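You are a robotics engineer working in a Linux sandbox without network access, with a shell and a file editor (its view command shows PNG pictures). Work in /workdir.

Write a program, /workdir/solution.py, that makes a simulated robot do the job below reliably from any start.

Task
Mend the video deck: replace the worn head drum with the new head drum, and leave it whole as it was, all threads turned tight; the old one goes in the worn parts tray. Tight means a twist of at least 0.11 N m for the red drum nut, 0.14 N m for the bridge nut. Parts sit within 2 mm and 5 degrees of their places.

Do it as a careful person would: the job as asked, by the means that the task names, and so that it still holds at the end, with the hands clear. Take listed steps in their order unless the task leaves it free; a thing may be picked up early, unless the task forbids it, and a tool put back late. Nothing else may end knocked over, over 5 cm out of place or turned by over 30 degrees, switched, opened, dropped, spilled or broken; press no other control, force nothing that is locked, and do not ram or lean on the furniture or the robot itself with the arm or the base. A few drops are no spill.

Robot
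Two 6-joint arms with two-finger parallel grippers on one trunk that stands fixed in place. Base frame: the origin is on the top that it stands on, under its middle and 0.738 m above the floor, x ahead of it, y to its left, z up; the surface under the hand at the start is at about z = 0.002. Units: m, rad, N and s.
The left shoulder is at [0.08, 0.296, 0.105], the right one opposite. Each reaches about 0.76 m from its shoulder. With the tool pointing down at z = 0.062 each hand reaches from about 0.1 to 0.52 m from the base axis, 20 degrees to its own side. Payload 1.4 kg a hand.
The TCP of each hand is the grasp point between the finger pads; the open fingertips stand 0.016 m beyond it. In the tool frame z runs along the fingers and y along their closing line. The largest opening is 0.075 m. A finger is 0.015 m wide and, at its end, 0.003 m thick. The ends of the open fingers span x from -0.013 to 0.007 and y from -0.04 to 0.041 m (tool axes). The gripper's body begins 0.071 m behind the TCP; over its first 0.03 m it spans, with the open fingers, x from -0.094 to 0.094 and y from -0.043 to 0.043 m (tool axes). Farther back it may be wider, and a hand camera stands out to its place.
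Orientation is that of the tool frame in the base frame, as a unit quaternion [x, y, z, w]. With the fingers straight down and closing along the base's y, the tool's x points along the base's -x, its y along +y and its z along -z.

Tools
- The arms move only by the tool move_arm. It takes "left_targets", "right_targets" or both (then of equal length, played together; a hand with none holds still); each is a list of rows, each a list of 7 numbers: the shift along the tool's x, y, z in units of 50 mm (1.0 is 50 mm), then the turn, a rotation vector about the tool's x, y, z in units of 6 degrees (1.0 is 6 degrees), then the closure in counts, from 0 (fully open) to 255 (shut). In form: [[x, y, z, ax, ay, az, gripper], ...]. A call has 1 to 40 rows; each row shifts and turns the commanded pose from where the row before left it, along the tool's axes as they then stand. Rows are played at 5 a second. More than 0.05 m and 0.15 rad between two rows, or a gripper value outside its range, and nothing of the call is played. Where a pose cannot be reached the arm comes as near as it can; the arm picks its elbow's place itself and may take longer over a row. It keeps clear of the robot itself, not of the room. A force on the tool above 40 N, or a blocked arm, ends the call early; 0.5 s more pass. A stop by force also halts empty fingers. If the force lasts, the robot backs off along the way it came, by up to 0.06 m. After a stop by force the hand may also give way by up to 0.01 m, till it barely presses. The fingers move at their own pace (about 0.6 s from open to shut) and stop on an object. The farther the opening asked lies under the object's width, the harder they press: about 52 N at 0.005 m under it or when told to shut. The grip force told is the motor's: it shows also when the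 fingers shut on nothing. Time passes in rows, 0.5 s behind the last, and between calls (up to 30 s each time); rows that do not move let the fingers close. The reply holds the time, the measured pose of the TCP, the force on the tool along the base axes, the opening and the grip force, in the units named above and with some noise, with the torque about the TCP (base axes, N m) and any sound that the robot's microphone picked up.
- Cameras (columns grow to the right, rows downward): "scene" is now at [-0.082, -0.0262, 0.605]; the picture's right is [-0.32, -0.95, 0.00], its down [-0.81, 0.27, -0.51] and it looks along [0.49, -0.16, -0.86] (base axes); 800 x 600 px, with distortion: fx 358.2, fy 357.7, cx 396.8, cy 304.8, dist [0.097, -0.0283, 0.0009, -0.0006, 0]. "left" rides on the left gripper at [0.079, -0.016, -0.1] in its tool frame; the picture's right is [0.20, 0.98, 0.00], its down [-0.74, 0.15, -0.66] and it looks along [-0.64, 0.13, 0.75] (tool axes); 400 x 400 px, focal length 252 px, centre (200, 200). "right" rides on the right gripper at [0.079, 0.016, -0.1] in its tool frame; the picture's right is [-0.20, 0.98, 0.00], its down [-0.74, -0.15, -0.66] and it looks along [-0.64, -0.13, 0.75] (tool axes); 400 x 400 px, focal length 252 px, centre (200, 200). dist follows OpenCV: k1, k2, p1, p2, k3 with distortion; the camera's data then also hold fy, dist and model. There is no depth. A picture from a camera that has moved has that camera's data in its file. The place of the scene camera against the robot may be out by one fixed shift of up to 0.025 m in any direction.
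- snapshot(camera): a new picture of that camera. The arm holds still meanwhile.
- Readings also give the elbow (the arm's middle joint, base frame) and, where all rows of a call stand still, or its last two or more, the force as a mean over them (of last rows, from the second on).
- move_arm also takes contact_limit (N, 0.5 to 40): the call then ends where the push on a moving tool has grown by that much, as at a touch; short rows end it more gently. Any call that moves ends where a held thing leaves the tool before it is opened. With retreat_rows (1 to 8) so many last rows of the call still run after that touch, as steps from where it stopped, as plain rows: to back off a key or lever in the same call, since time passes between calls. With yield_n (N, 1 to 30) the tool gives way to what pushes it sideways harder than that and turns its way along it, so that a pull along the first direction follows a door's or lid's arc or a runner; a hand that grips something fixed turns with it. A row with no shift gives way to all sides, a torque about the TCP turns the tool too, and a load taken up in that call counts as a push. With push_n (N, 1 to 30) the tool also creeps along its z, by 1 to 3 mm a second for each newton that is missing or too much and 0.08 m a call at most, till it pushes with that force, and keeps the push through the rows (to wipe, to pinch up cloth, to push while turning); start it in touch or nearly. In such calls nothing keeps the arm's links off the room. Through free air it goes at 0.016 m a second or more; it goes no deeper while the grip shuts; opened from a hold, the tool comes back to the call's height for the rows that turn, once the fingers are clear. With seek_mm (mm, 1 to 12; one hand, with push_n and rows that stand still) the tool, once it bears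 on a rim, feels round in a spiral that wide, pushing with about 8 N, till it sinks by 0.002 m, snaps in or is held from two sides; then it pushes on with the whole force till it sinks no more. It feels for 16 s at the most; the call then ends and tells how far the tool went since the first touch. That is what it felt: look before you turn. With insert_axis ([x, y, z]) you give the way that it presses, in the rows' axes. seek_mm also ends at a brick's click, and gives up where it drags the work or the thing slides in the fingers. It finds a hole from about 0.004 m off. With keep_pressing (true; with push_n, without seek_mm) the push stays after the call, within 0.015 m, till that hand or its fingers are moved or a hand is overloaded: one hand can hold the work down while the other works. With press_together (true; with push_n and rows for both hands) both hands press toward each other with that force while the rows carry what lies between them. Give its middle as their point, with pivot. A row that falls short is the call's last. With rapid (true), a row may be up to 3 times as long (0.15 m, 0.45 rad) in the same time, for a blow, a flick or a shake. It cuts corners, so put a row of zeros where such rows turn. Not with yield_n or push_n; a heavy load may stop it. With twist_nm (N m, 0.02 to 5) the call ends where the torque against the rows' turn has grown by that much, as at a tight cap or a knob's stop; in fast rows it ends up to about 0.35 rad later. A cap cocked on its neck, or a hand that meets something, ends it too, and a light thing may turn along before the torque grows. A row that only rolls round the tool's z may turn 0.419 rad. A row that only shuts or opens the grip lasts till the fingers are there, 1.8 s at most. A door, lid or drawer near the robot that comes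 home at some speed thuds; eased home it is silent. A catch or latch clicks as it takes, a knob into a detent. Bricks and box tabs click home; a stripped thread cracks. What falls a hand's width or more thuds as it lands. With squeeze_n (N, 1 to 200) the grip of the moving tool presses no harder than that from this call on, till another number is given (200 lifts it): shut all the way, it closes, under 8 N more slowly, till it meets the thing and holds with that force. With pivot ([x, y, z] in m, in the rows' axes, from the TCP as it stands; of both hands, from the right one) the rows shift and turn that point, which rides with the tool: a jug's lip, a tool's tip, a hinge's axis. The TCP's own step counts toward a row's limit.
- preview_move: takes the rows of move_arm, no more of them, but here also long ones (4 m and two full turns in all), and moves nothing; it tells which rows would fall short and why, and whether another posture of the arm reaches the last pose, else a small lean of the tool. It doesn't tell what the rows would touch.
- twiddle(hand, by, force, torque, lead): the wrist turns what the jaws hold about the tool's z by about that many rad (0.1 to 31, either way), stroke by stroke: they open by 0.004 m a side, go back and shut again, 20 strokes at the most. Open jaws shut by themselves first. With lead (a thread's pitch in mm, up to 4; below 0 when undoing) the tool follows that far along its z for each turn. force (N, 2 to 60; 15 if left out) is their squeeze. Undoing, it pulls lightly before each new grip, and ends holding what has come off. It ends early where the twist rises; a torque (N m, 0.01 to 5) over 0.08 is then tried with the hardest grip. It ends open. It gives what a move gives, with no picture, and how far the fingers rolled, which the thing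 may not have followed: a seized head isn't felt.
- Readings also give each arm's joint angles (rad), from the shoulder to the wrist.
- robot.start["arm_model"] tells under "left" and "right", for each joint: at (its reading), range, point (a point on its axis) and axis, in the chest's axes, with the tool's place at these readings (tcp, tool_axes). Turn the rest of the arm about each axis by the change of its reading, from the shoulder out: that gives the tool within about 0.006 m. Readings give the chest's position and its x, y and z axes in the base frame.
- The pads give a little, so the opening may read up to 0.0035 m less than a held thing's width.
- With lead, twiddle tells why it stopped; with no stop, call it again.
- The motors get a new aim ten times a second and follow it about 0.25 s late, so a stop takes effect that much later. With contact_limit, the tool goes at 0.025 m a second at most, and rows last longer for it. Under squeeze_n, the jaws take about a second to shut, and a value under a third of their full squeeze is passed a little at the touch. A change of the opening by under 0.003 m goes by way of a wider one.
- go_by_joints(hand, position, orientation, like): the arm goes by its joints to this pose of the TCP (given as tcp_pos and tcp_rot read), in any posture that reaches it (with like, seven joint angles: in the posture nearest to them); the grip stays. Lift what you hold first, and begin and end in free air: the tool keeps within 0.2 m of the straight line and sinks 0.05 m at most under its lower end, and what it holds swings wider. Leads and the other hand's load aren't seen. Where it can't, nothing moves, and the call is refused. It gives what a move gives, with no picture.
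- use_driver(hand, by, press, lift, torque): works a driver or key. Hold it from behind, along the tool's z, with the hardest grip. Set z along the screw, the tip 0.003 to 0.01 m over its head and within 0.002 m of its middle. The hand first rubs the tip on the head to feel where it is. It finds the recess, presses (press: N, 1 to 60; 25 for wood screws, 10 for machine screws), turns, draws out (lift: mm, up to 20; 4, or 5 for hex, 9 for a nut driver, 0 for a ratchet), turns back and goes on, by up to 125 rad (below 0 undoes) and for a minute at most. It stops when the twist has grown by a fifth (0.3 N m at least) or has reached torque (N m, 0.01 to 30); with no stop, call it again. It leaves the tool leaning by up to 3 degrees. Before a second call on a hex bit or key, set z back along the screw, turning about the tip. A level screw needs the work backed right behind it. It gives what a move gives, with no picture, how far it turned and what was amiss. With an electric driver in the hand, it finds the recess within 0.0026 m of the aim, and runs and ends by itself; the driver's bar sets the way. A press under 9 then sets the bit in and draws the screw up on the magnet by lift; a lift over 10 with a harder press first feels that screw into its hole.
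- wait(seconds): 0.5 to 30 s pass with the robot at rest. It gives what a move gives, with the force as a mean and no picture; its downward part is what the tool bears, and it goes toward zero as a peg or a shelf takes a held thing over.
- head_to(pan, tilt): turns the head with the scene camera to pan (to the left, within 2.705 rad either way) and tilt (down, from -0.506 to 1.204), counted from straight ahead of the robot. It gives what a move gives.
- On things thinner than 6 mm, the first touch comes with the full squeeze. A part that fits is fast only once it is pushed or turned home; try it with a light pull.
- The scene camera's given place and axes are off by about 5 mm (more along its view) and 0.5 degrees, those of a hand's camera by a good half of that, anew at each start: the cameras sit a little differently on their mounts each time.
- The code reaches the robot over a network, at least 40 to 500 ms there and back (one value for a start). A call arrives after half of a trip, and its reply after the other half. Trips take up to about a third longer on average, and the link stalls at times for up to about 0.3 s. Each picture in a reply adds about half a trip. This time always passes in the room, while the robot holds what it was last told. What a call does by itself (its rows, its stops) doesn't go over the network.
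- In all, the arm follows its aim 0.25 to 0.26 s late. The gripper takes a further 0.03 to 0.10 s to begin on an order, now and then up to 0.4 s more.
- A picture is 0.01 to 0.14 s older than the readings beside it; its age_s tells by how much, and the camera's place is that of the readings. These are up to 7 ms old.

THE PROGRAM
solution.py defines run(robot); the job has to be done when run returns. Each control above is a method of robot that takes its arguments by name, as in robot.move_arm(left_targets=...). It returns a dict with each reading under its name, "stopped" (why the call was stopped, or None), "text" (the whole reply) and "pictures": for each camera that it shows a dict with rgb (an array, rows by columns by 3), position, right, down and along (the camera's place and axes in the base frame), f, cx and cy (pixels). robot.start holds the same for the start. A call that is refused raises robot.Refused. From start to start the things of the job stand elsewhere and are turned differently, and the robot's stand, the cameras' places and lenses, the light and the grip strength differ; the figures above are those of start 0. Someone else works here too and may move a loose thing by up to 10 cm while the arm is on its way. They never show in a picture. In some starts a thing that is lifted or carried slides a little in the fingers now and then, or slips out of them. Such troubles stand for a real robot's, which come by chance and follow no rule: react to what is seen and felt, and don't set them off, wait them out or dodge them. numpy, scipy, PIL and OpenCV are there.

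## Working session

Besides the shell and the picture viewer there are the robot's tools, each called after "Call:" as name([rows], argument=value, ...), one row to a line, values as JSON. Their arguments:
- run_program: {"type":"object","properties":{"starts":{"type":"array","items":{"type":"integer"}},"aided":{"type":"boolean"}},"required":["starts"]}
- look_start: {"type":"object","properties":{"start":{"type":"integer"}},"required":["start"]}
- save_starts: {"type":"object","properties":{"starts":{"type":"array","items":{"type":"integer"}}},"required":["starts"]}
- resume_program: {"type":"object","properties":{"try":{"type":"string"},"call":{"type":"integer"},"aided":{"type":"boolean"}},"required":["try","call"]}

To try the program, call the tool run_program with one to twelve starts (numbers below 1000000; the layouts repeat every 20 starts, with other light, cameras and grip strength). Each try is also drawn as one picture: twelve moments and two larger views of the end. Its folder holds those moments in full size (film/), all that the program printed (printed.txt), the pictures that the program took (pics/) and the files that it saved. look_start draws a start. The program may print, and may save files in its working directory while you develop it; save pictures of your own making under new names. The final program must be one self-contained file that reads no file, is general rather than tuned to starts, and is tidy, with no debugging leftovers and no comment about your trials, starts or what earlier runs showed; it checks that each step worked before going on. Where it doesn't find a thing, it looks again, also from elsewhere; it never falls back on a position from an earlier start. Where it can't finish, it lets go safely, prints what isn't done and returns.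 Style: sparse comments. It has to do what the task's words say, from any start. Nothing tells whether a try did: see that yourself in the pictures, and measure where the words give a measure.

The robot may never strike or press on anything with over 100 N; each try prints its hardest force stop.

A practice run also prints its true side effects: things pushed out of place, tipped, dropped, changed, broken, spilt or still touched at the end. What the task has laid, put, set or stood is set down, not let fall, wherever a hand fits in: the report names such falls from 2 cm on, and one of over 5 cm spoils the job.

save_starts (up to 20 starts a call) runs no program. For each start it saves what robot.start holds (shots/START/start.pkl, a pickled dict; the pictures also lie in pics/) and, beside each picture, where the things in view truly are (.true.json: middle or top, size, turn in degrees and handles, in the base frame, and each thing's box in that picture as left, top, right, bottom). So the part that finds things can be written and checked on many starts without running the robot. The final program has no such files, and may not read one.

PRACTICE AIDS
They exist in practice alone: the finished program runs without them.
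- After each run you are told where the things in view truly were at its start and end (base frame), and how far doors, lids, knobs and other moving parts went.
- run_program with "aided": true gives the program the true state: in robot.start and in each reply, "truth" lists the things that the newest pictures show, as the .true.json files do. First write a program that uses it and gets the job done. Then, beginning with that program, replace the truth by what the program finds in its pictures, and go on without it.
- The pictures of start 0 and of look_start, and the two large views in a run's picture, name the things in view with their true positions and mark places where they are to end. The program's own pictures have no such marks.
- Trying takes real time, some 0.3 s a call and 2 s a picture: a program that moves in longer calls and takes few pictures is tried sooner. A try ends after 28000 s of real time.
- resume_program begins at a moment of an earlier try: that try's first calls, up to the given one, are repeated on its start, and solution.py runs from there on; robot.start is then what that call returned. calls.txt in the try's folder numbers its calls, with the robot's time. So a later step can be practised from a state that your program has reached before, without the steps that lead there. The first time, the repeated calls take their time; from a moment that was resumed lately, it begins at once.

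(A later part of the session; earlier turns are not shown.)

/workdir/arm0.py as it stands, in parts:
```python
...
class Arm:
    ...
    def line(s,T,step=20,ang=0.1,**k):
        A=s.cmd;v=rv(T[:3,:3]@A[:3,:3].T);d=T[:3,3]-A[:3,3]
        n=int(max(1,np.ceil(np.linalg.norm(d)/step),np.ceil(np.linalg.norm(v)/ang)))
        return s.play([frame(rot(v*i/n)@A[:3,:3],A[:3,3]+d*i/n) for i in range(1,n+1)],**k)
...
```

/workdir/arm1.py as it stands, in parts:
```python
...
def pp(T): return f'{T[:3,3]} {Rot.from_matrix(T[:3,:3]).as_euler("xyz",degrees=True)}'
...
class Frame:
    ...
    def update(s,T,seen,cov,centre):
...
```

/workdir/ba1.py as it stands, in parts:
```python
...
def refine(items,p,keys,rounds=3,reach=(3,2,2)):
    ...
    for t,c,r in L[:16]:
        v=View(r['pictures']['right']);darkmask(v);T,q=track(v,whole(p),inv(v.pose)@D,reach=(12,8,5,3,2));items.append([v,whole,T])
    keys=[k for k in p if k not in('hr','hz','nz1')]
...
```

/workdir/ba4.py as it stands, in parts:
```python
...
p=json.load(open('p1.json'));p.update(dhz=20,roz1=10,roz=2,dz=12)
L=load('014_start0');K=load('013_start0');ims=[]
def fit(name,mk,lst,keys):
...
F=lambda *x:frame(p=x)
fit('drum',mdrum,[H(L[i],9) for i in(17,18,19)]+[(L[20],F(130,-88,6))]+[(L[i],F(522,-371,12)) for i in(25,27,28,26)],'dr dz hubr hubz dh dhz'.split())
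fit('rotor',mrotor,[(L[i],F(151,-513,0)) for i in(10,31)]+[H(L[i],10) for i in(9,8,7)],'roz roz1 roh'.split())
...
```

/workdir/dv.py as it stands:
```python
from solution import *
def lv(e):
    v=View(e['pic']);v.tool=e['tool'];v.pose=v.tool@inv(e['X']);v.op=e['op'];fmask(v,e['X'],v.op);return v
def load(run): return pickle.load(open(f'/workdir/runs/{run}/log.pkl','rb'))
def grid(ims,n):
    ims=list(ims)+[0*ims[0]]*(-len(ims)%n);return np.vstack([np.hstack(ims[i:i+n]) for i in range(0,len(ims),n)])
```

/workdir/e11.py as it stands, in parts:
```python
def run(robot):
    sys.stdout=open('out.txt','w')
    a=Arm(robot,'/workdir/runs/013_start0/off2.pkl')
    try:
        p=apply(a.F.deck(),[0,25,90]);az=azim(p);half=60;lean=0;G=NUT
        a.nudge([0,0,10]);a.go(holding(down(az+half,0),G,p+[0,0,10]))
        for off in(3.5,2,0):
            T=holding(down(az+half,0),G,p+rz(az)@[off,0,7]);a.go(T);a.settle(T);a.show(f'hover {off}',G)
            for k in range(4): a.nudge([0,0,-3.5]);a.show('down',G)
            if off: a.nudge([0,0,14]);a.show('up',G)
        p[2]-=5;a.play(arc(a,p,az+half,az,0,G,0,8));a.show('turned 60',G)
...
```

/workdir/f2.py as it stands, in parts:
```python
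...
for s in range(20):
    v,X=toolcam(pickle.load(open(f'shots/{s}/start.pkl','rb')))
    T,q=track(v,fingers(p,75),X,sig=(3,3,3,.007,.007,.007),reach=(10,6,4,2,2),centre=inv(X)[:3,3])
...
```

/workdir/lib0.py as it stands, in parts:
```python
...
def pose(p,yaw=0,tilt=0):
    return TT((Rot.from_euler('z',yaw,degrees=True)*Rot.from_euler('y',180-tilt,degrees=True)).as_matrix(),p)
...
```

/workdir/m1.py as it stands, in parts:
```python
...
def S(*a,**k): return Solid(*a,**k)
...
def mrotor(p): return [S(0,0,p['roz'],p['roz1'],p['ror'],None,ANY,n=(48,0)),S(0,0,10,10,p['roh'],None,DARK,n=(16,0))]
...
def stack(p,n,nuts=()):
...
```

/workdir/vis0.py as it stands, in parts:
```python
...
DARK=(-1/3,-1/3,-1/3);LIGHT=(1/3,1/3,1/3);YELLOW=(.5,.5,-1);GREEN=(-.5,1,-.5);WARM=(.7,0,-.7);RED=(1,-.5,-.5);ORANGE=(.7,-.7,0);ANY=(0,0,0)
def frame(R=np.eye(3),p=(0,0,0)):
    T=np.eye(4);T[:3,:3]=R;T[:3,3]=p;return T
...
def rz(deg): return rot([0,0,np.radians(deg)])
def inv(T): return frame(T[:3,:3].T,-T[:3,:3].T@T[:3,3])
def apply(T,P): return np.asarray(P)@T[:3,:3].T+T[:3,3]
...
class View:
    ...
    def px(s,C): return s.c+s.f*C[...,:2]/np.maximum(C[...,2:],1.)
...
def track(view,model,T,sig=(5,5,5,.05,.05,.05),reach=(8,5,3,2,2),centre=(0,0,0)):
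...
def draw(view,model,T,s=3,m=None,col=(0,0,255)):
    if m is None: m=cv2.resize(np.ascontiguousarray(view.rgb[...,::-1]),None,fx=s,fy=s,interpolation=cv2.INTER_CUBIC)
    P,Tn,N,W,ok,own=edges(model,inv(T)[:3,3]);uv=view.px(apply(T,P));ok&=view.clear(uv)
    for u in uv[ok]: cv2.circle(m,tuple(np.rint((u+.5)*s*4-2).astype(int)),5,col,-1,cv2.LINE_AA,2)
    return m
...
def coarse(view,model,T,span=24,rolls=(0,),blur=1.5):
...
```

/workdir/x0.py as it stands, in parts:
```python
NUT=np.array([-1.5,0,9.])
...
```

View /workdir/v/b.png

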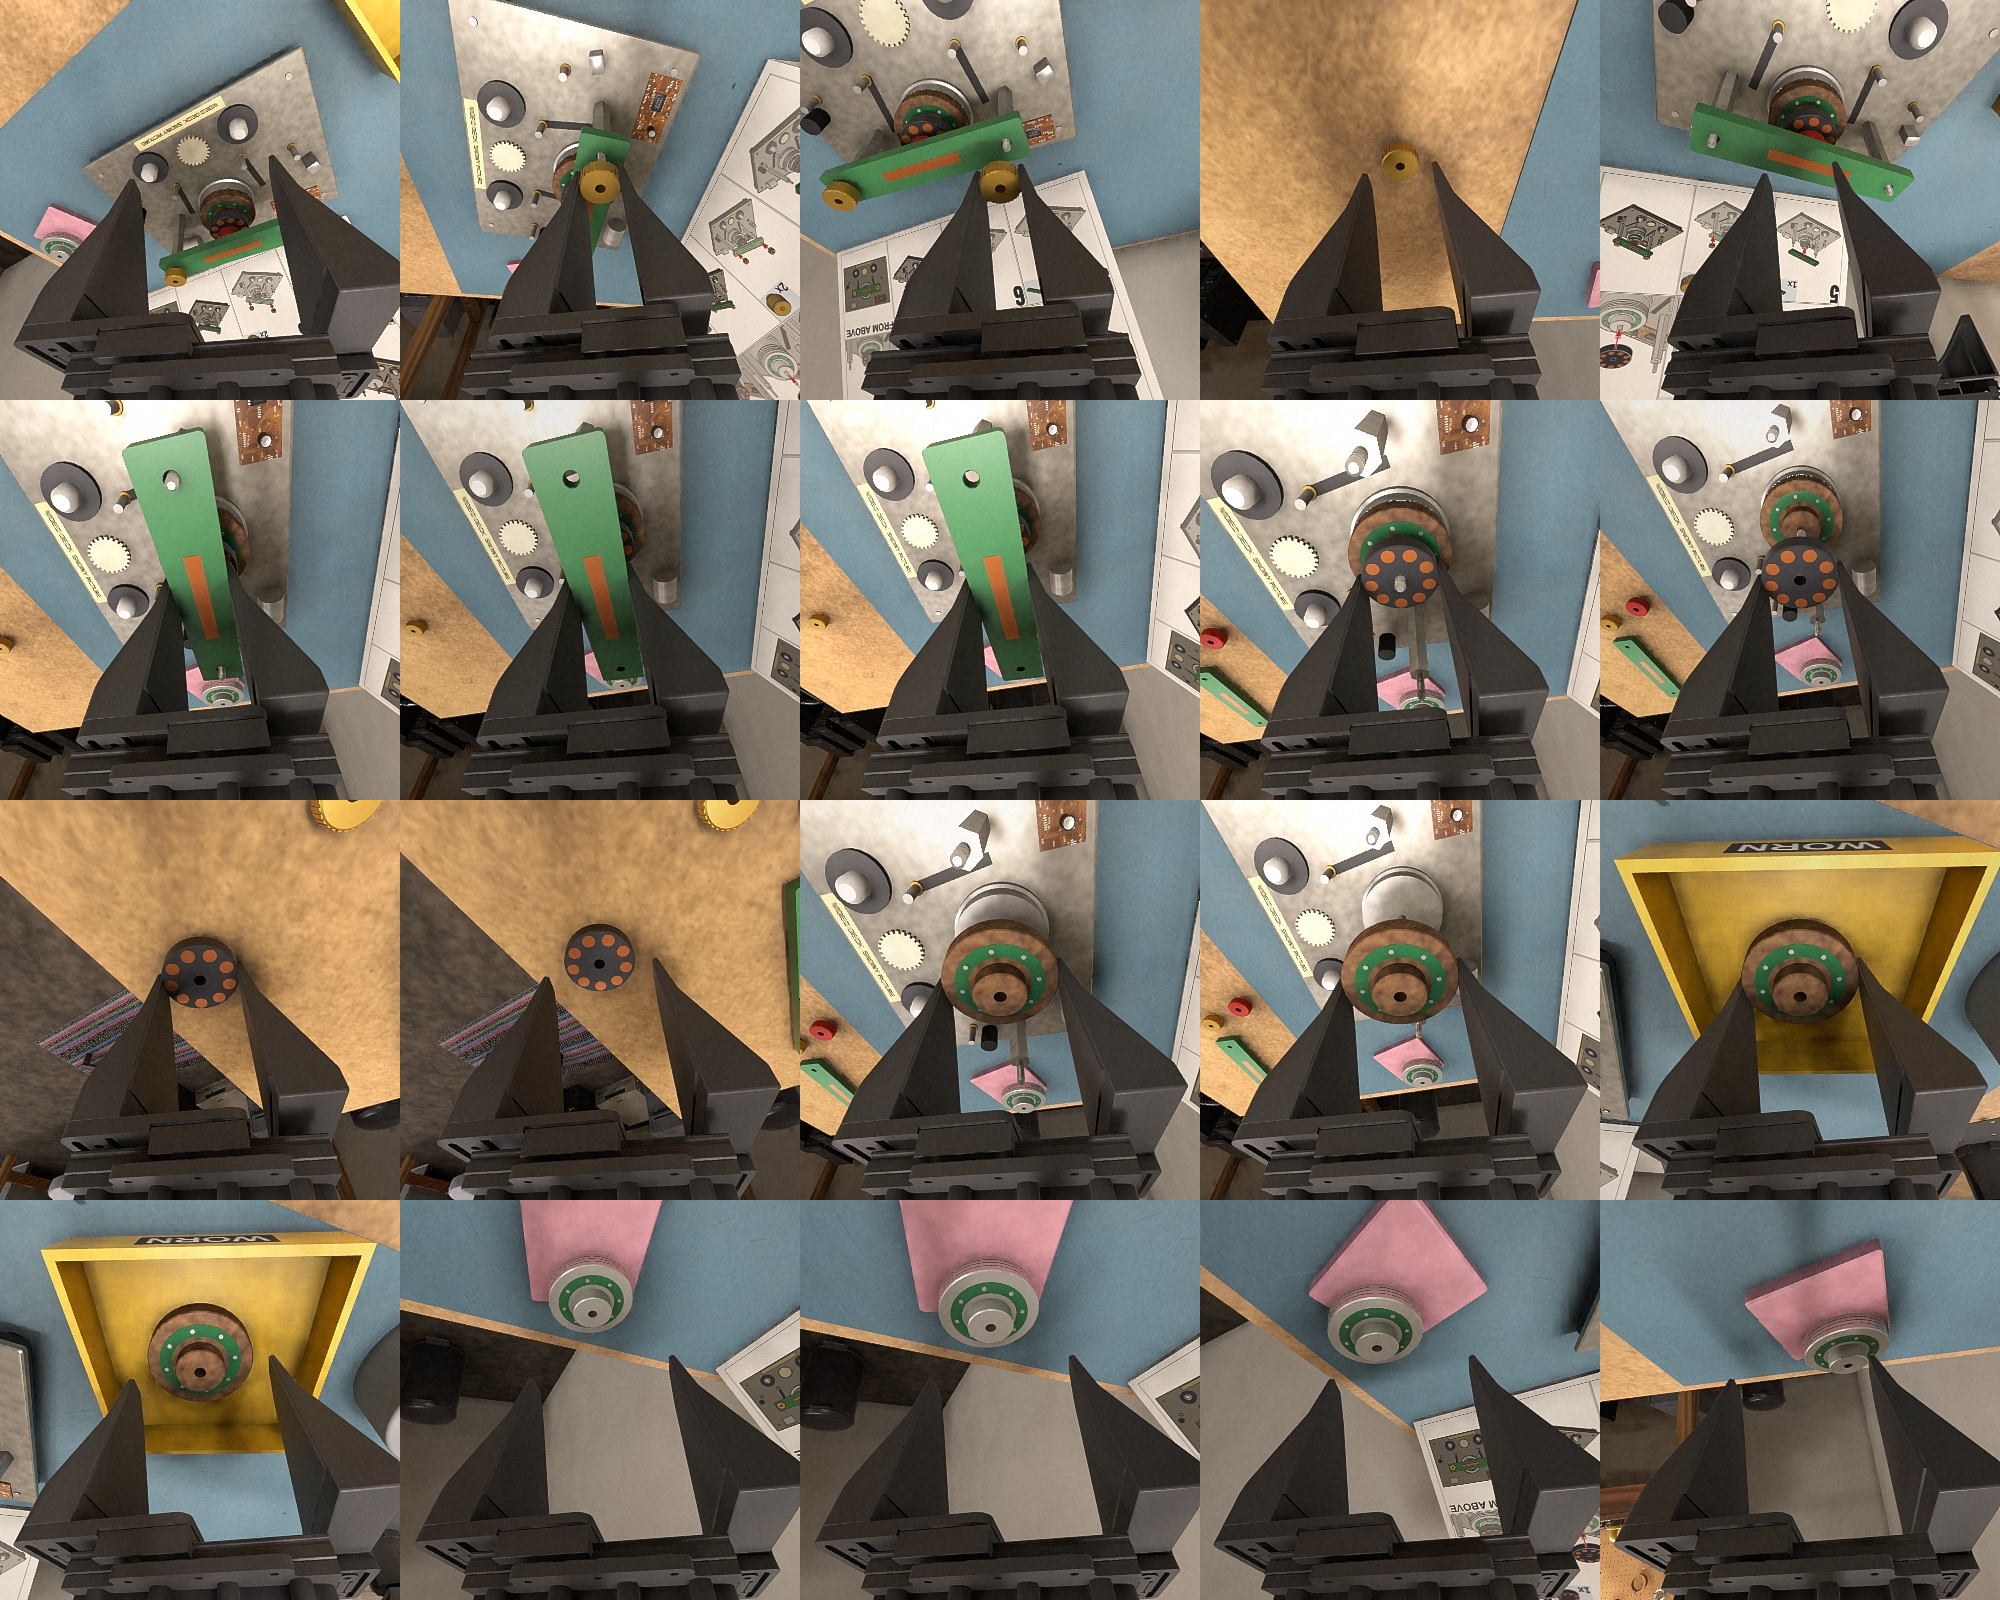

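View /workdir/v/a.png

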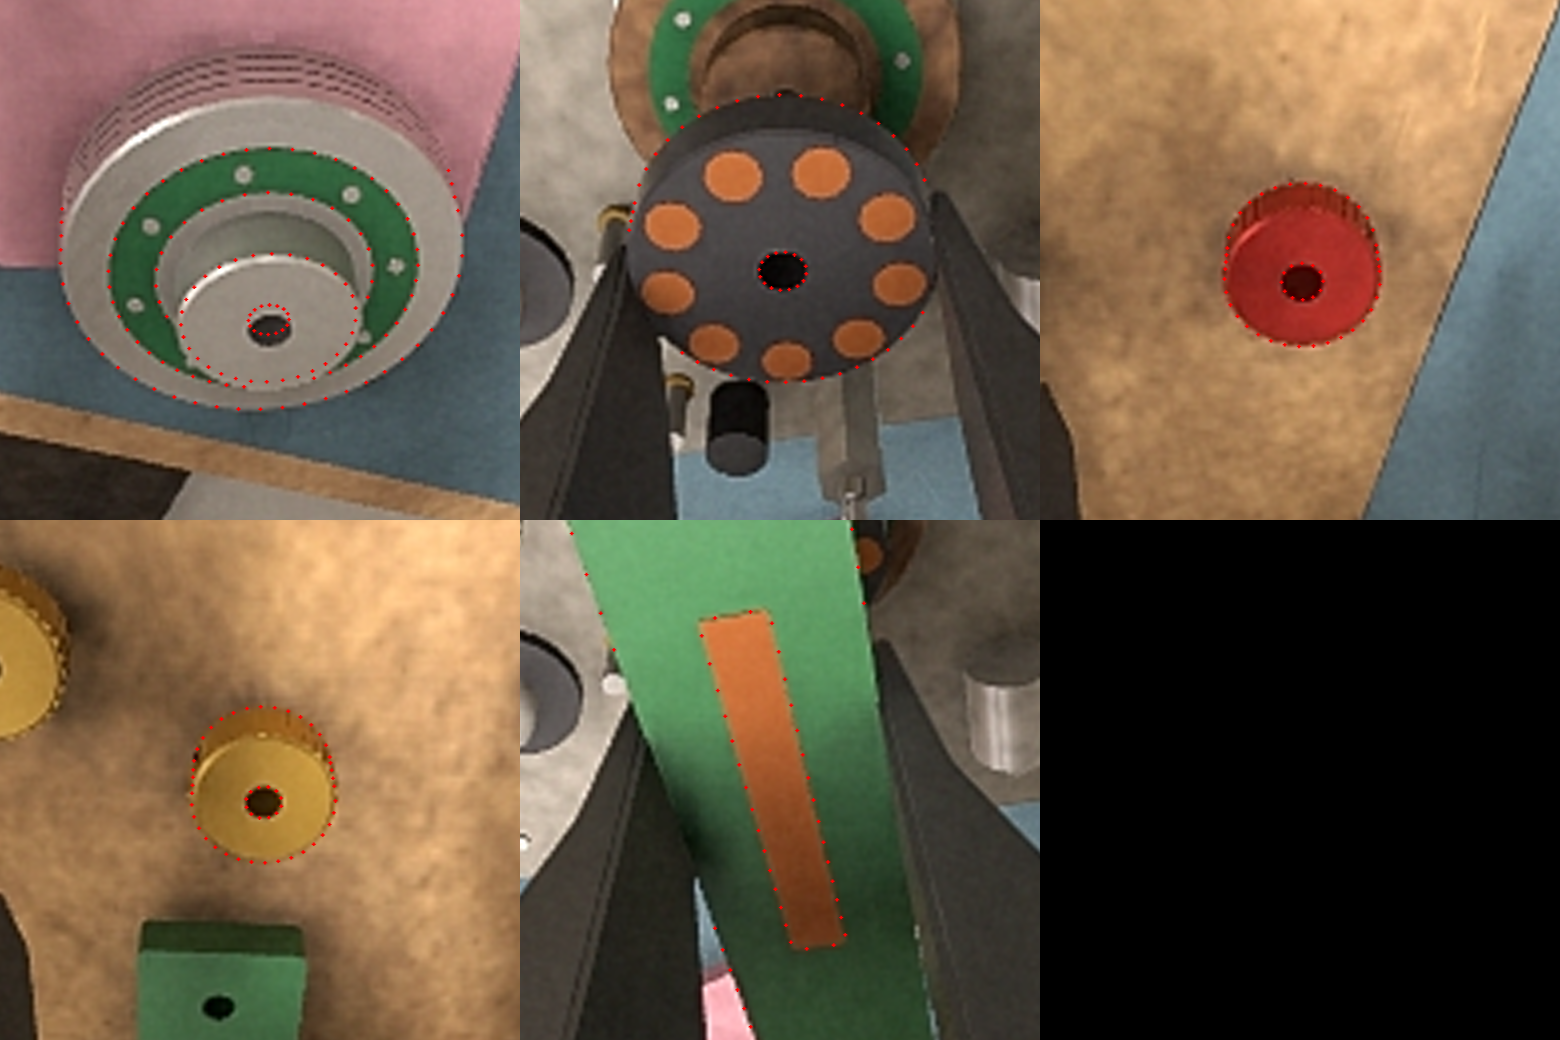

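```bash
cd /workdir; export OMP_NUM_THREADS=1; cat > ba5.py <<'E'
from dv import *
from m1 import *
from ba1 import refine
p=json.load(open('p2.json'));p.update(dhz=22,hubz=22,hubr=13.5,dz=12,roz1=10,roz=0.5,dR=15.2,dr2=3.4,dzz=10.2,to=65,ti=60,tz1=30)
L=load('014_start0');K=load('013_start0');ims=[]
def mrot(p): return mrotor(p)+[S(p['dR']*np.cos(t),p['dR']*np.sin(t),p['dzz'],p['dzz'],p['dr2'],None,WARM,n=(8,0)) for t in np.radians(np.arange(9)*40)]
def mtray(p): return [S(0,0,0,p['tz1'],p['to'],p['to'],YELLOW,n=(20,20)),S(0,0,p['tz1'],p['tz1'],p['ti'],p['ti'],DARK,n=(16,16))]
def fit(name,mk,lst,keys,rolls=(0,),sg=(5,5,5,.02,.02,1e-4)):
    global p
    items=[]
    for e,T in lst:
        v=lv(e)
        if T is None: T=frame(p=apply(v.tool,NUT)-[0,0,e['h']])
        best=None
        for y in rolls:
            C,sc=coarse(v,mk(p),inv(v.pose)@T@frame(rz(y)),span=24);C,q=track(v,mk(p),C,sig=sg,reach=(5,3,2))
            if best is None or q['share']>best[0]: best=q['share'],C
        items.append([v,mk,best[1],sg])
    p=refine(items,p,keys,4,(3,2));print(name,{k:round(float(p[k]),2) for k in keys})
    for j,((v,mk,C,sg),(e,T)) in enumerate(zip(items,lst)):
        C,q=track(v,mk(p),C,sig=sg,reach=(2,2));print('  ',e['tag'],q['n'],round(q['share'],2),pp(v.pose@C),'hand',(inv(e['X'])@C)[:3,3],np.sqrt(np.diag(q['cov']))[:3])
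        if j in(0,len(lst)-1):
            s=4 if name!='tray' else 1.3;m=draw(v,mk(p),C,s=s);u=(v.px(apply(C,[0,0,8]))*s).astype(int);m=cv2.copyMakeBorder(m,260,260,260,260,0);ims.append(m[u[1]:u[1]+520,u[0]:u[0]+520])
def H(e,h): e['h']=h;return e,None
F=lambda *x:frame(p=x)
fit('drum',mdrum,[H(L[i],9) for i in(17,18,19)]+[(L[20],F(130,-88,6))]+[(L[i],F(522,-371,12)) for i in(25,27,28,26)],'dr dz hubr hubz dh dhz'.split())
fit('rotor',mrot,[(L[i],F(151,-513,0)) for i in(10,31)]+[H(L[i],10) for i in(9,8,7)],'roz roz1 roh dR dr2'.split(),rolls=range(0,40,8),sg=(5,5,5,.03,.03,.2))
fit('tray',mtray,[(L[i],frame(rz(-28),[128,-83,2])) for i in(19,20)],['ti'],sg=(5,5,5,.03,.03,.2))
json.dump(p,open('p3.json','w'));cv2.imwrite('v/a.png',grid(ims,3))
ims=[]
for s in range(20):
    v=View(pickle.load(open(f'shots/{s}/start.pkl','rb'))['pictures']['scene'])
    X,Y=np.meshgrid(np.arange(800,-100,-2.5),np.arange(200,-800,-2.5),indexing='ij');uv=v.px(apply(inv(v.pose),np.stack([X,Y,0*X],-1))).astype(np.float32)
    m=cv2.remap(np.ascontiguousarray(v.rgb[...,::-1]),uv,None,cv2.INTER_LINEAR);cv2.line(m,(304,0),(304,360),(0,0,255));cv2.circle(m,(200,296),82,(0,255,0));cv2.putText(m,str(s),(5,20),0,.7,(0,255,255),2);ims.append(m)
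cv2.imwrite('v/b.png',grid(ims,5))
E
python3 ba5.py 2>&1 | cut -c1-170
```

```text
drum {'dr': 31.15, 'dz': 11.49, 'hubr': 13.87, 'hubz': 21.86, 'dh': 3.19, 'dhz': 22.52}
   drum up 137 0.97 [ 370.73 -160.45   78.37] [-0.3   0.43 -0.29] hand [ 0.15 -0.12 18.32] [0.17 0.29 0.33]
   drum up 137 0.99 [ 369.66 -160.79  116.66] [-0.24  0.45 -0.29] hand [ 0.16 -0.15 18.35] [0.17 0.28 0.33]
   above 135 0.96 [127.5  -83.81  12.52] [ 0.89 -0.16 -0.29] hand [ 0.15 -0.19 18.3 ] [0.19 0.28 0.33]
   parked 155 0.98 [126.28 -85.11   9.58] [0.64 0.3  0.99] hand [ 0.35  0.01 38.93] [0.18 0.26 0.36]
   new 146 0.97 [ 521.76 -372.89   10.54] [-0.55 -0.62 -0.28] hand [17.95 -4.14 99.43] [0.63 0.23 0.64]
   new 142 0.97 [ 521.51 -372.28   11.31] [-0.18 -0.61 -0.31] hand [ 11.39 -15.04  65.05] [0.55 0.2  0.45]
   new 120 0.89 [ 522.7  -371.21   11.5 ] [-0.79 -0.56  0.01] hand [-15.97  30.06  74.47] [0.92 0.57 0.52]
   new 144 0.98 [ 521.75 -371.84   11.22] [-0.6 -0.6 -0.3] hand [23.13 -3.39 65.24] [0.45 0.18 0.42]
rotor {'roz': 0.93, 'roz1': 9.98, 'roh': 3.2, 'dR': 15.71, 'dr2': 3.29}
   parked 144 0.97 [ 148.28 -518.69    2.6 ] [ 0.1   0.65 43.77] hand [-0.87 -0.84 37.64] [0.24 0.33 0.55]
   rotor 144 1.0 [ 148.43 -519.16    2.83] [-1.    1.08  3.45] hand [ 3.22 -1.82 48.92] [0.16 0.36 0.59]
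   above 123 0.96 [ 148.54 -519.79    5.88] [ 0.33 -0.03  3.59] hand [ 0.46 -0.05 19.67] [0.16 0.45 0.56]
   rotor up 123 0.92 [ 370.06 -160.9   116.13] [ 0.64  0.9  21.49] hand [ 0.66 -0.16 19.43] [0.16 0.48 0.6 ]
   rotor up 123 0.87 [ 370.9  -161.22  101.58] [ 1.05  0.91 21.54] hand [ 0.76 -0.12 19.28] [0.19 0.48 0.61]
tray {'ti': 59.94}
   above 112 0.62 [127.42 -80.37   4.31] [  1.74   0.84 -27.85] hand [-3.03  0.88 26.55] [0.18 0.1  0.2 ]
   parked 117 0.7 [126.34 -81.1    3.6 ] [  1.34   3.82 -27.1 ] hand [-3.5   1.11 44.92] [0.16 0.11 0.24]
```

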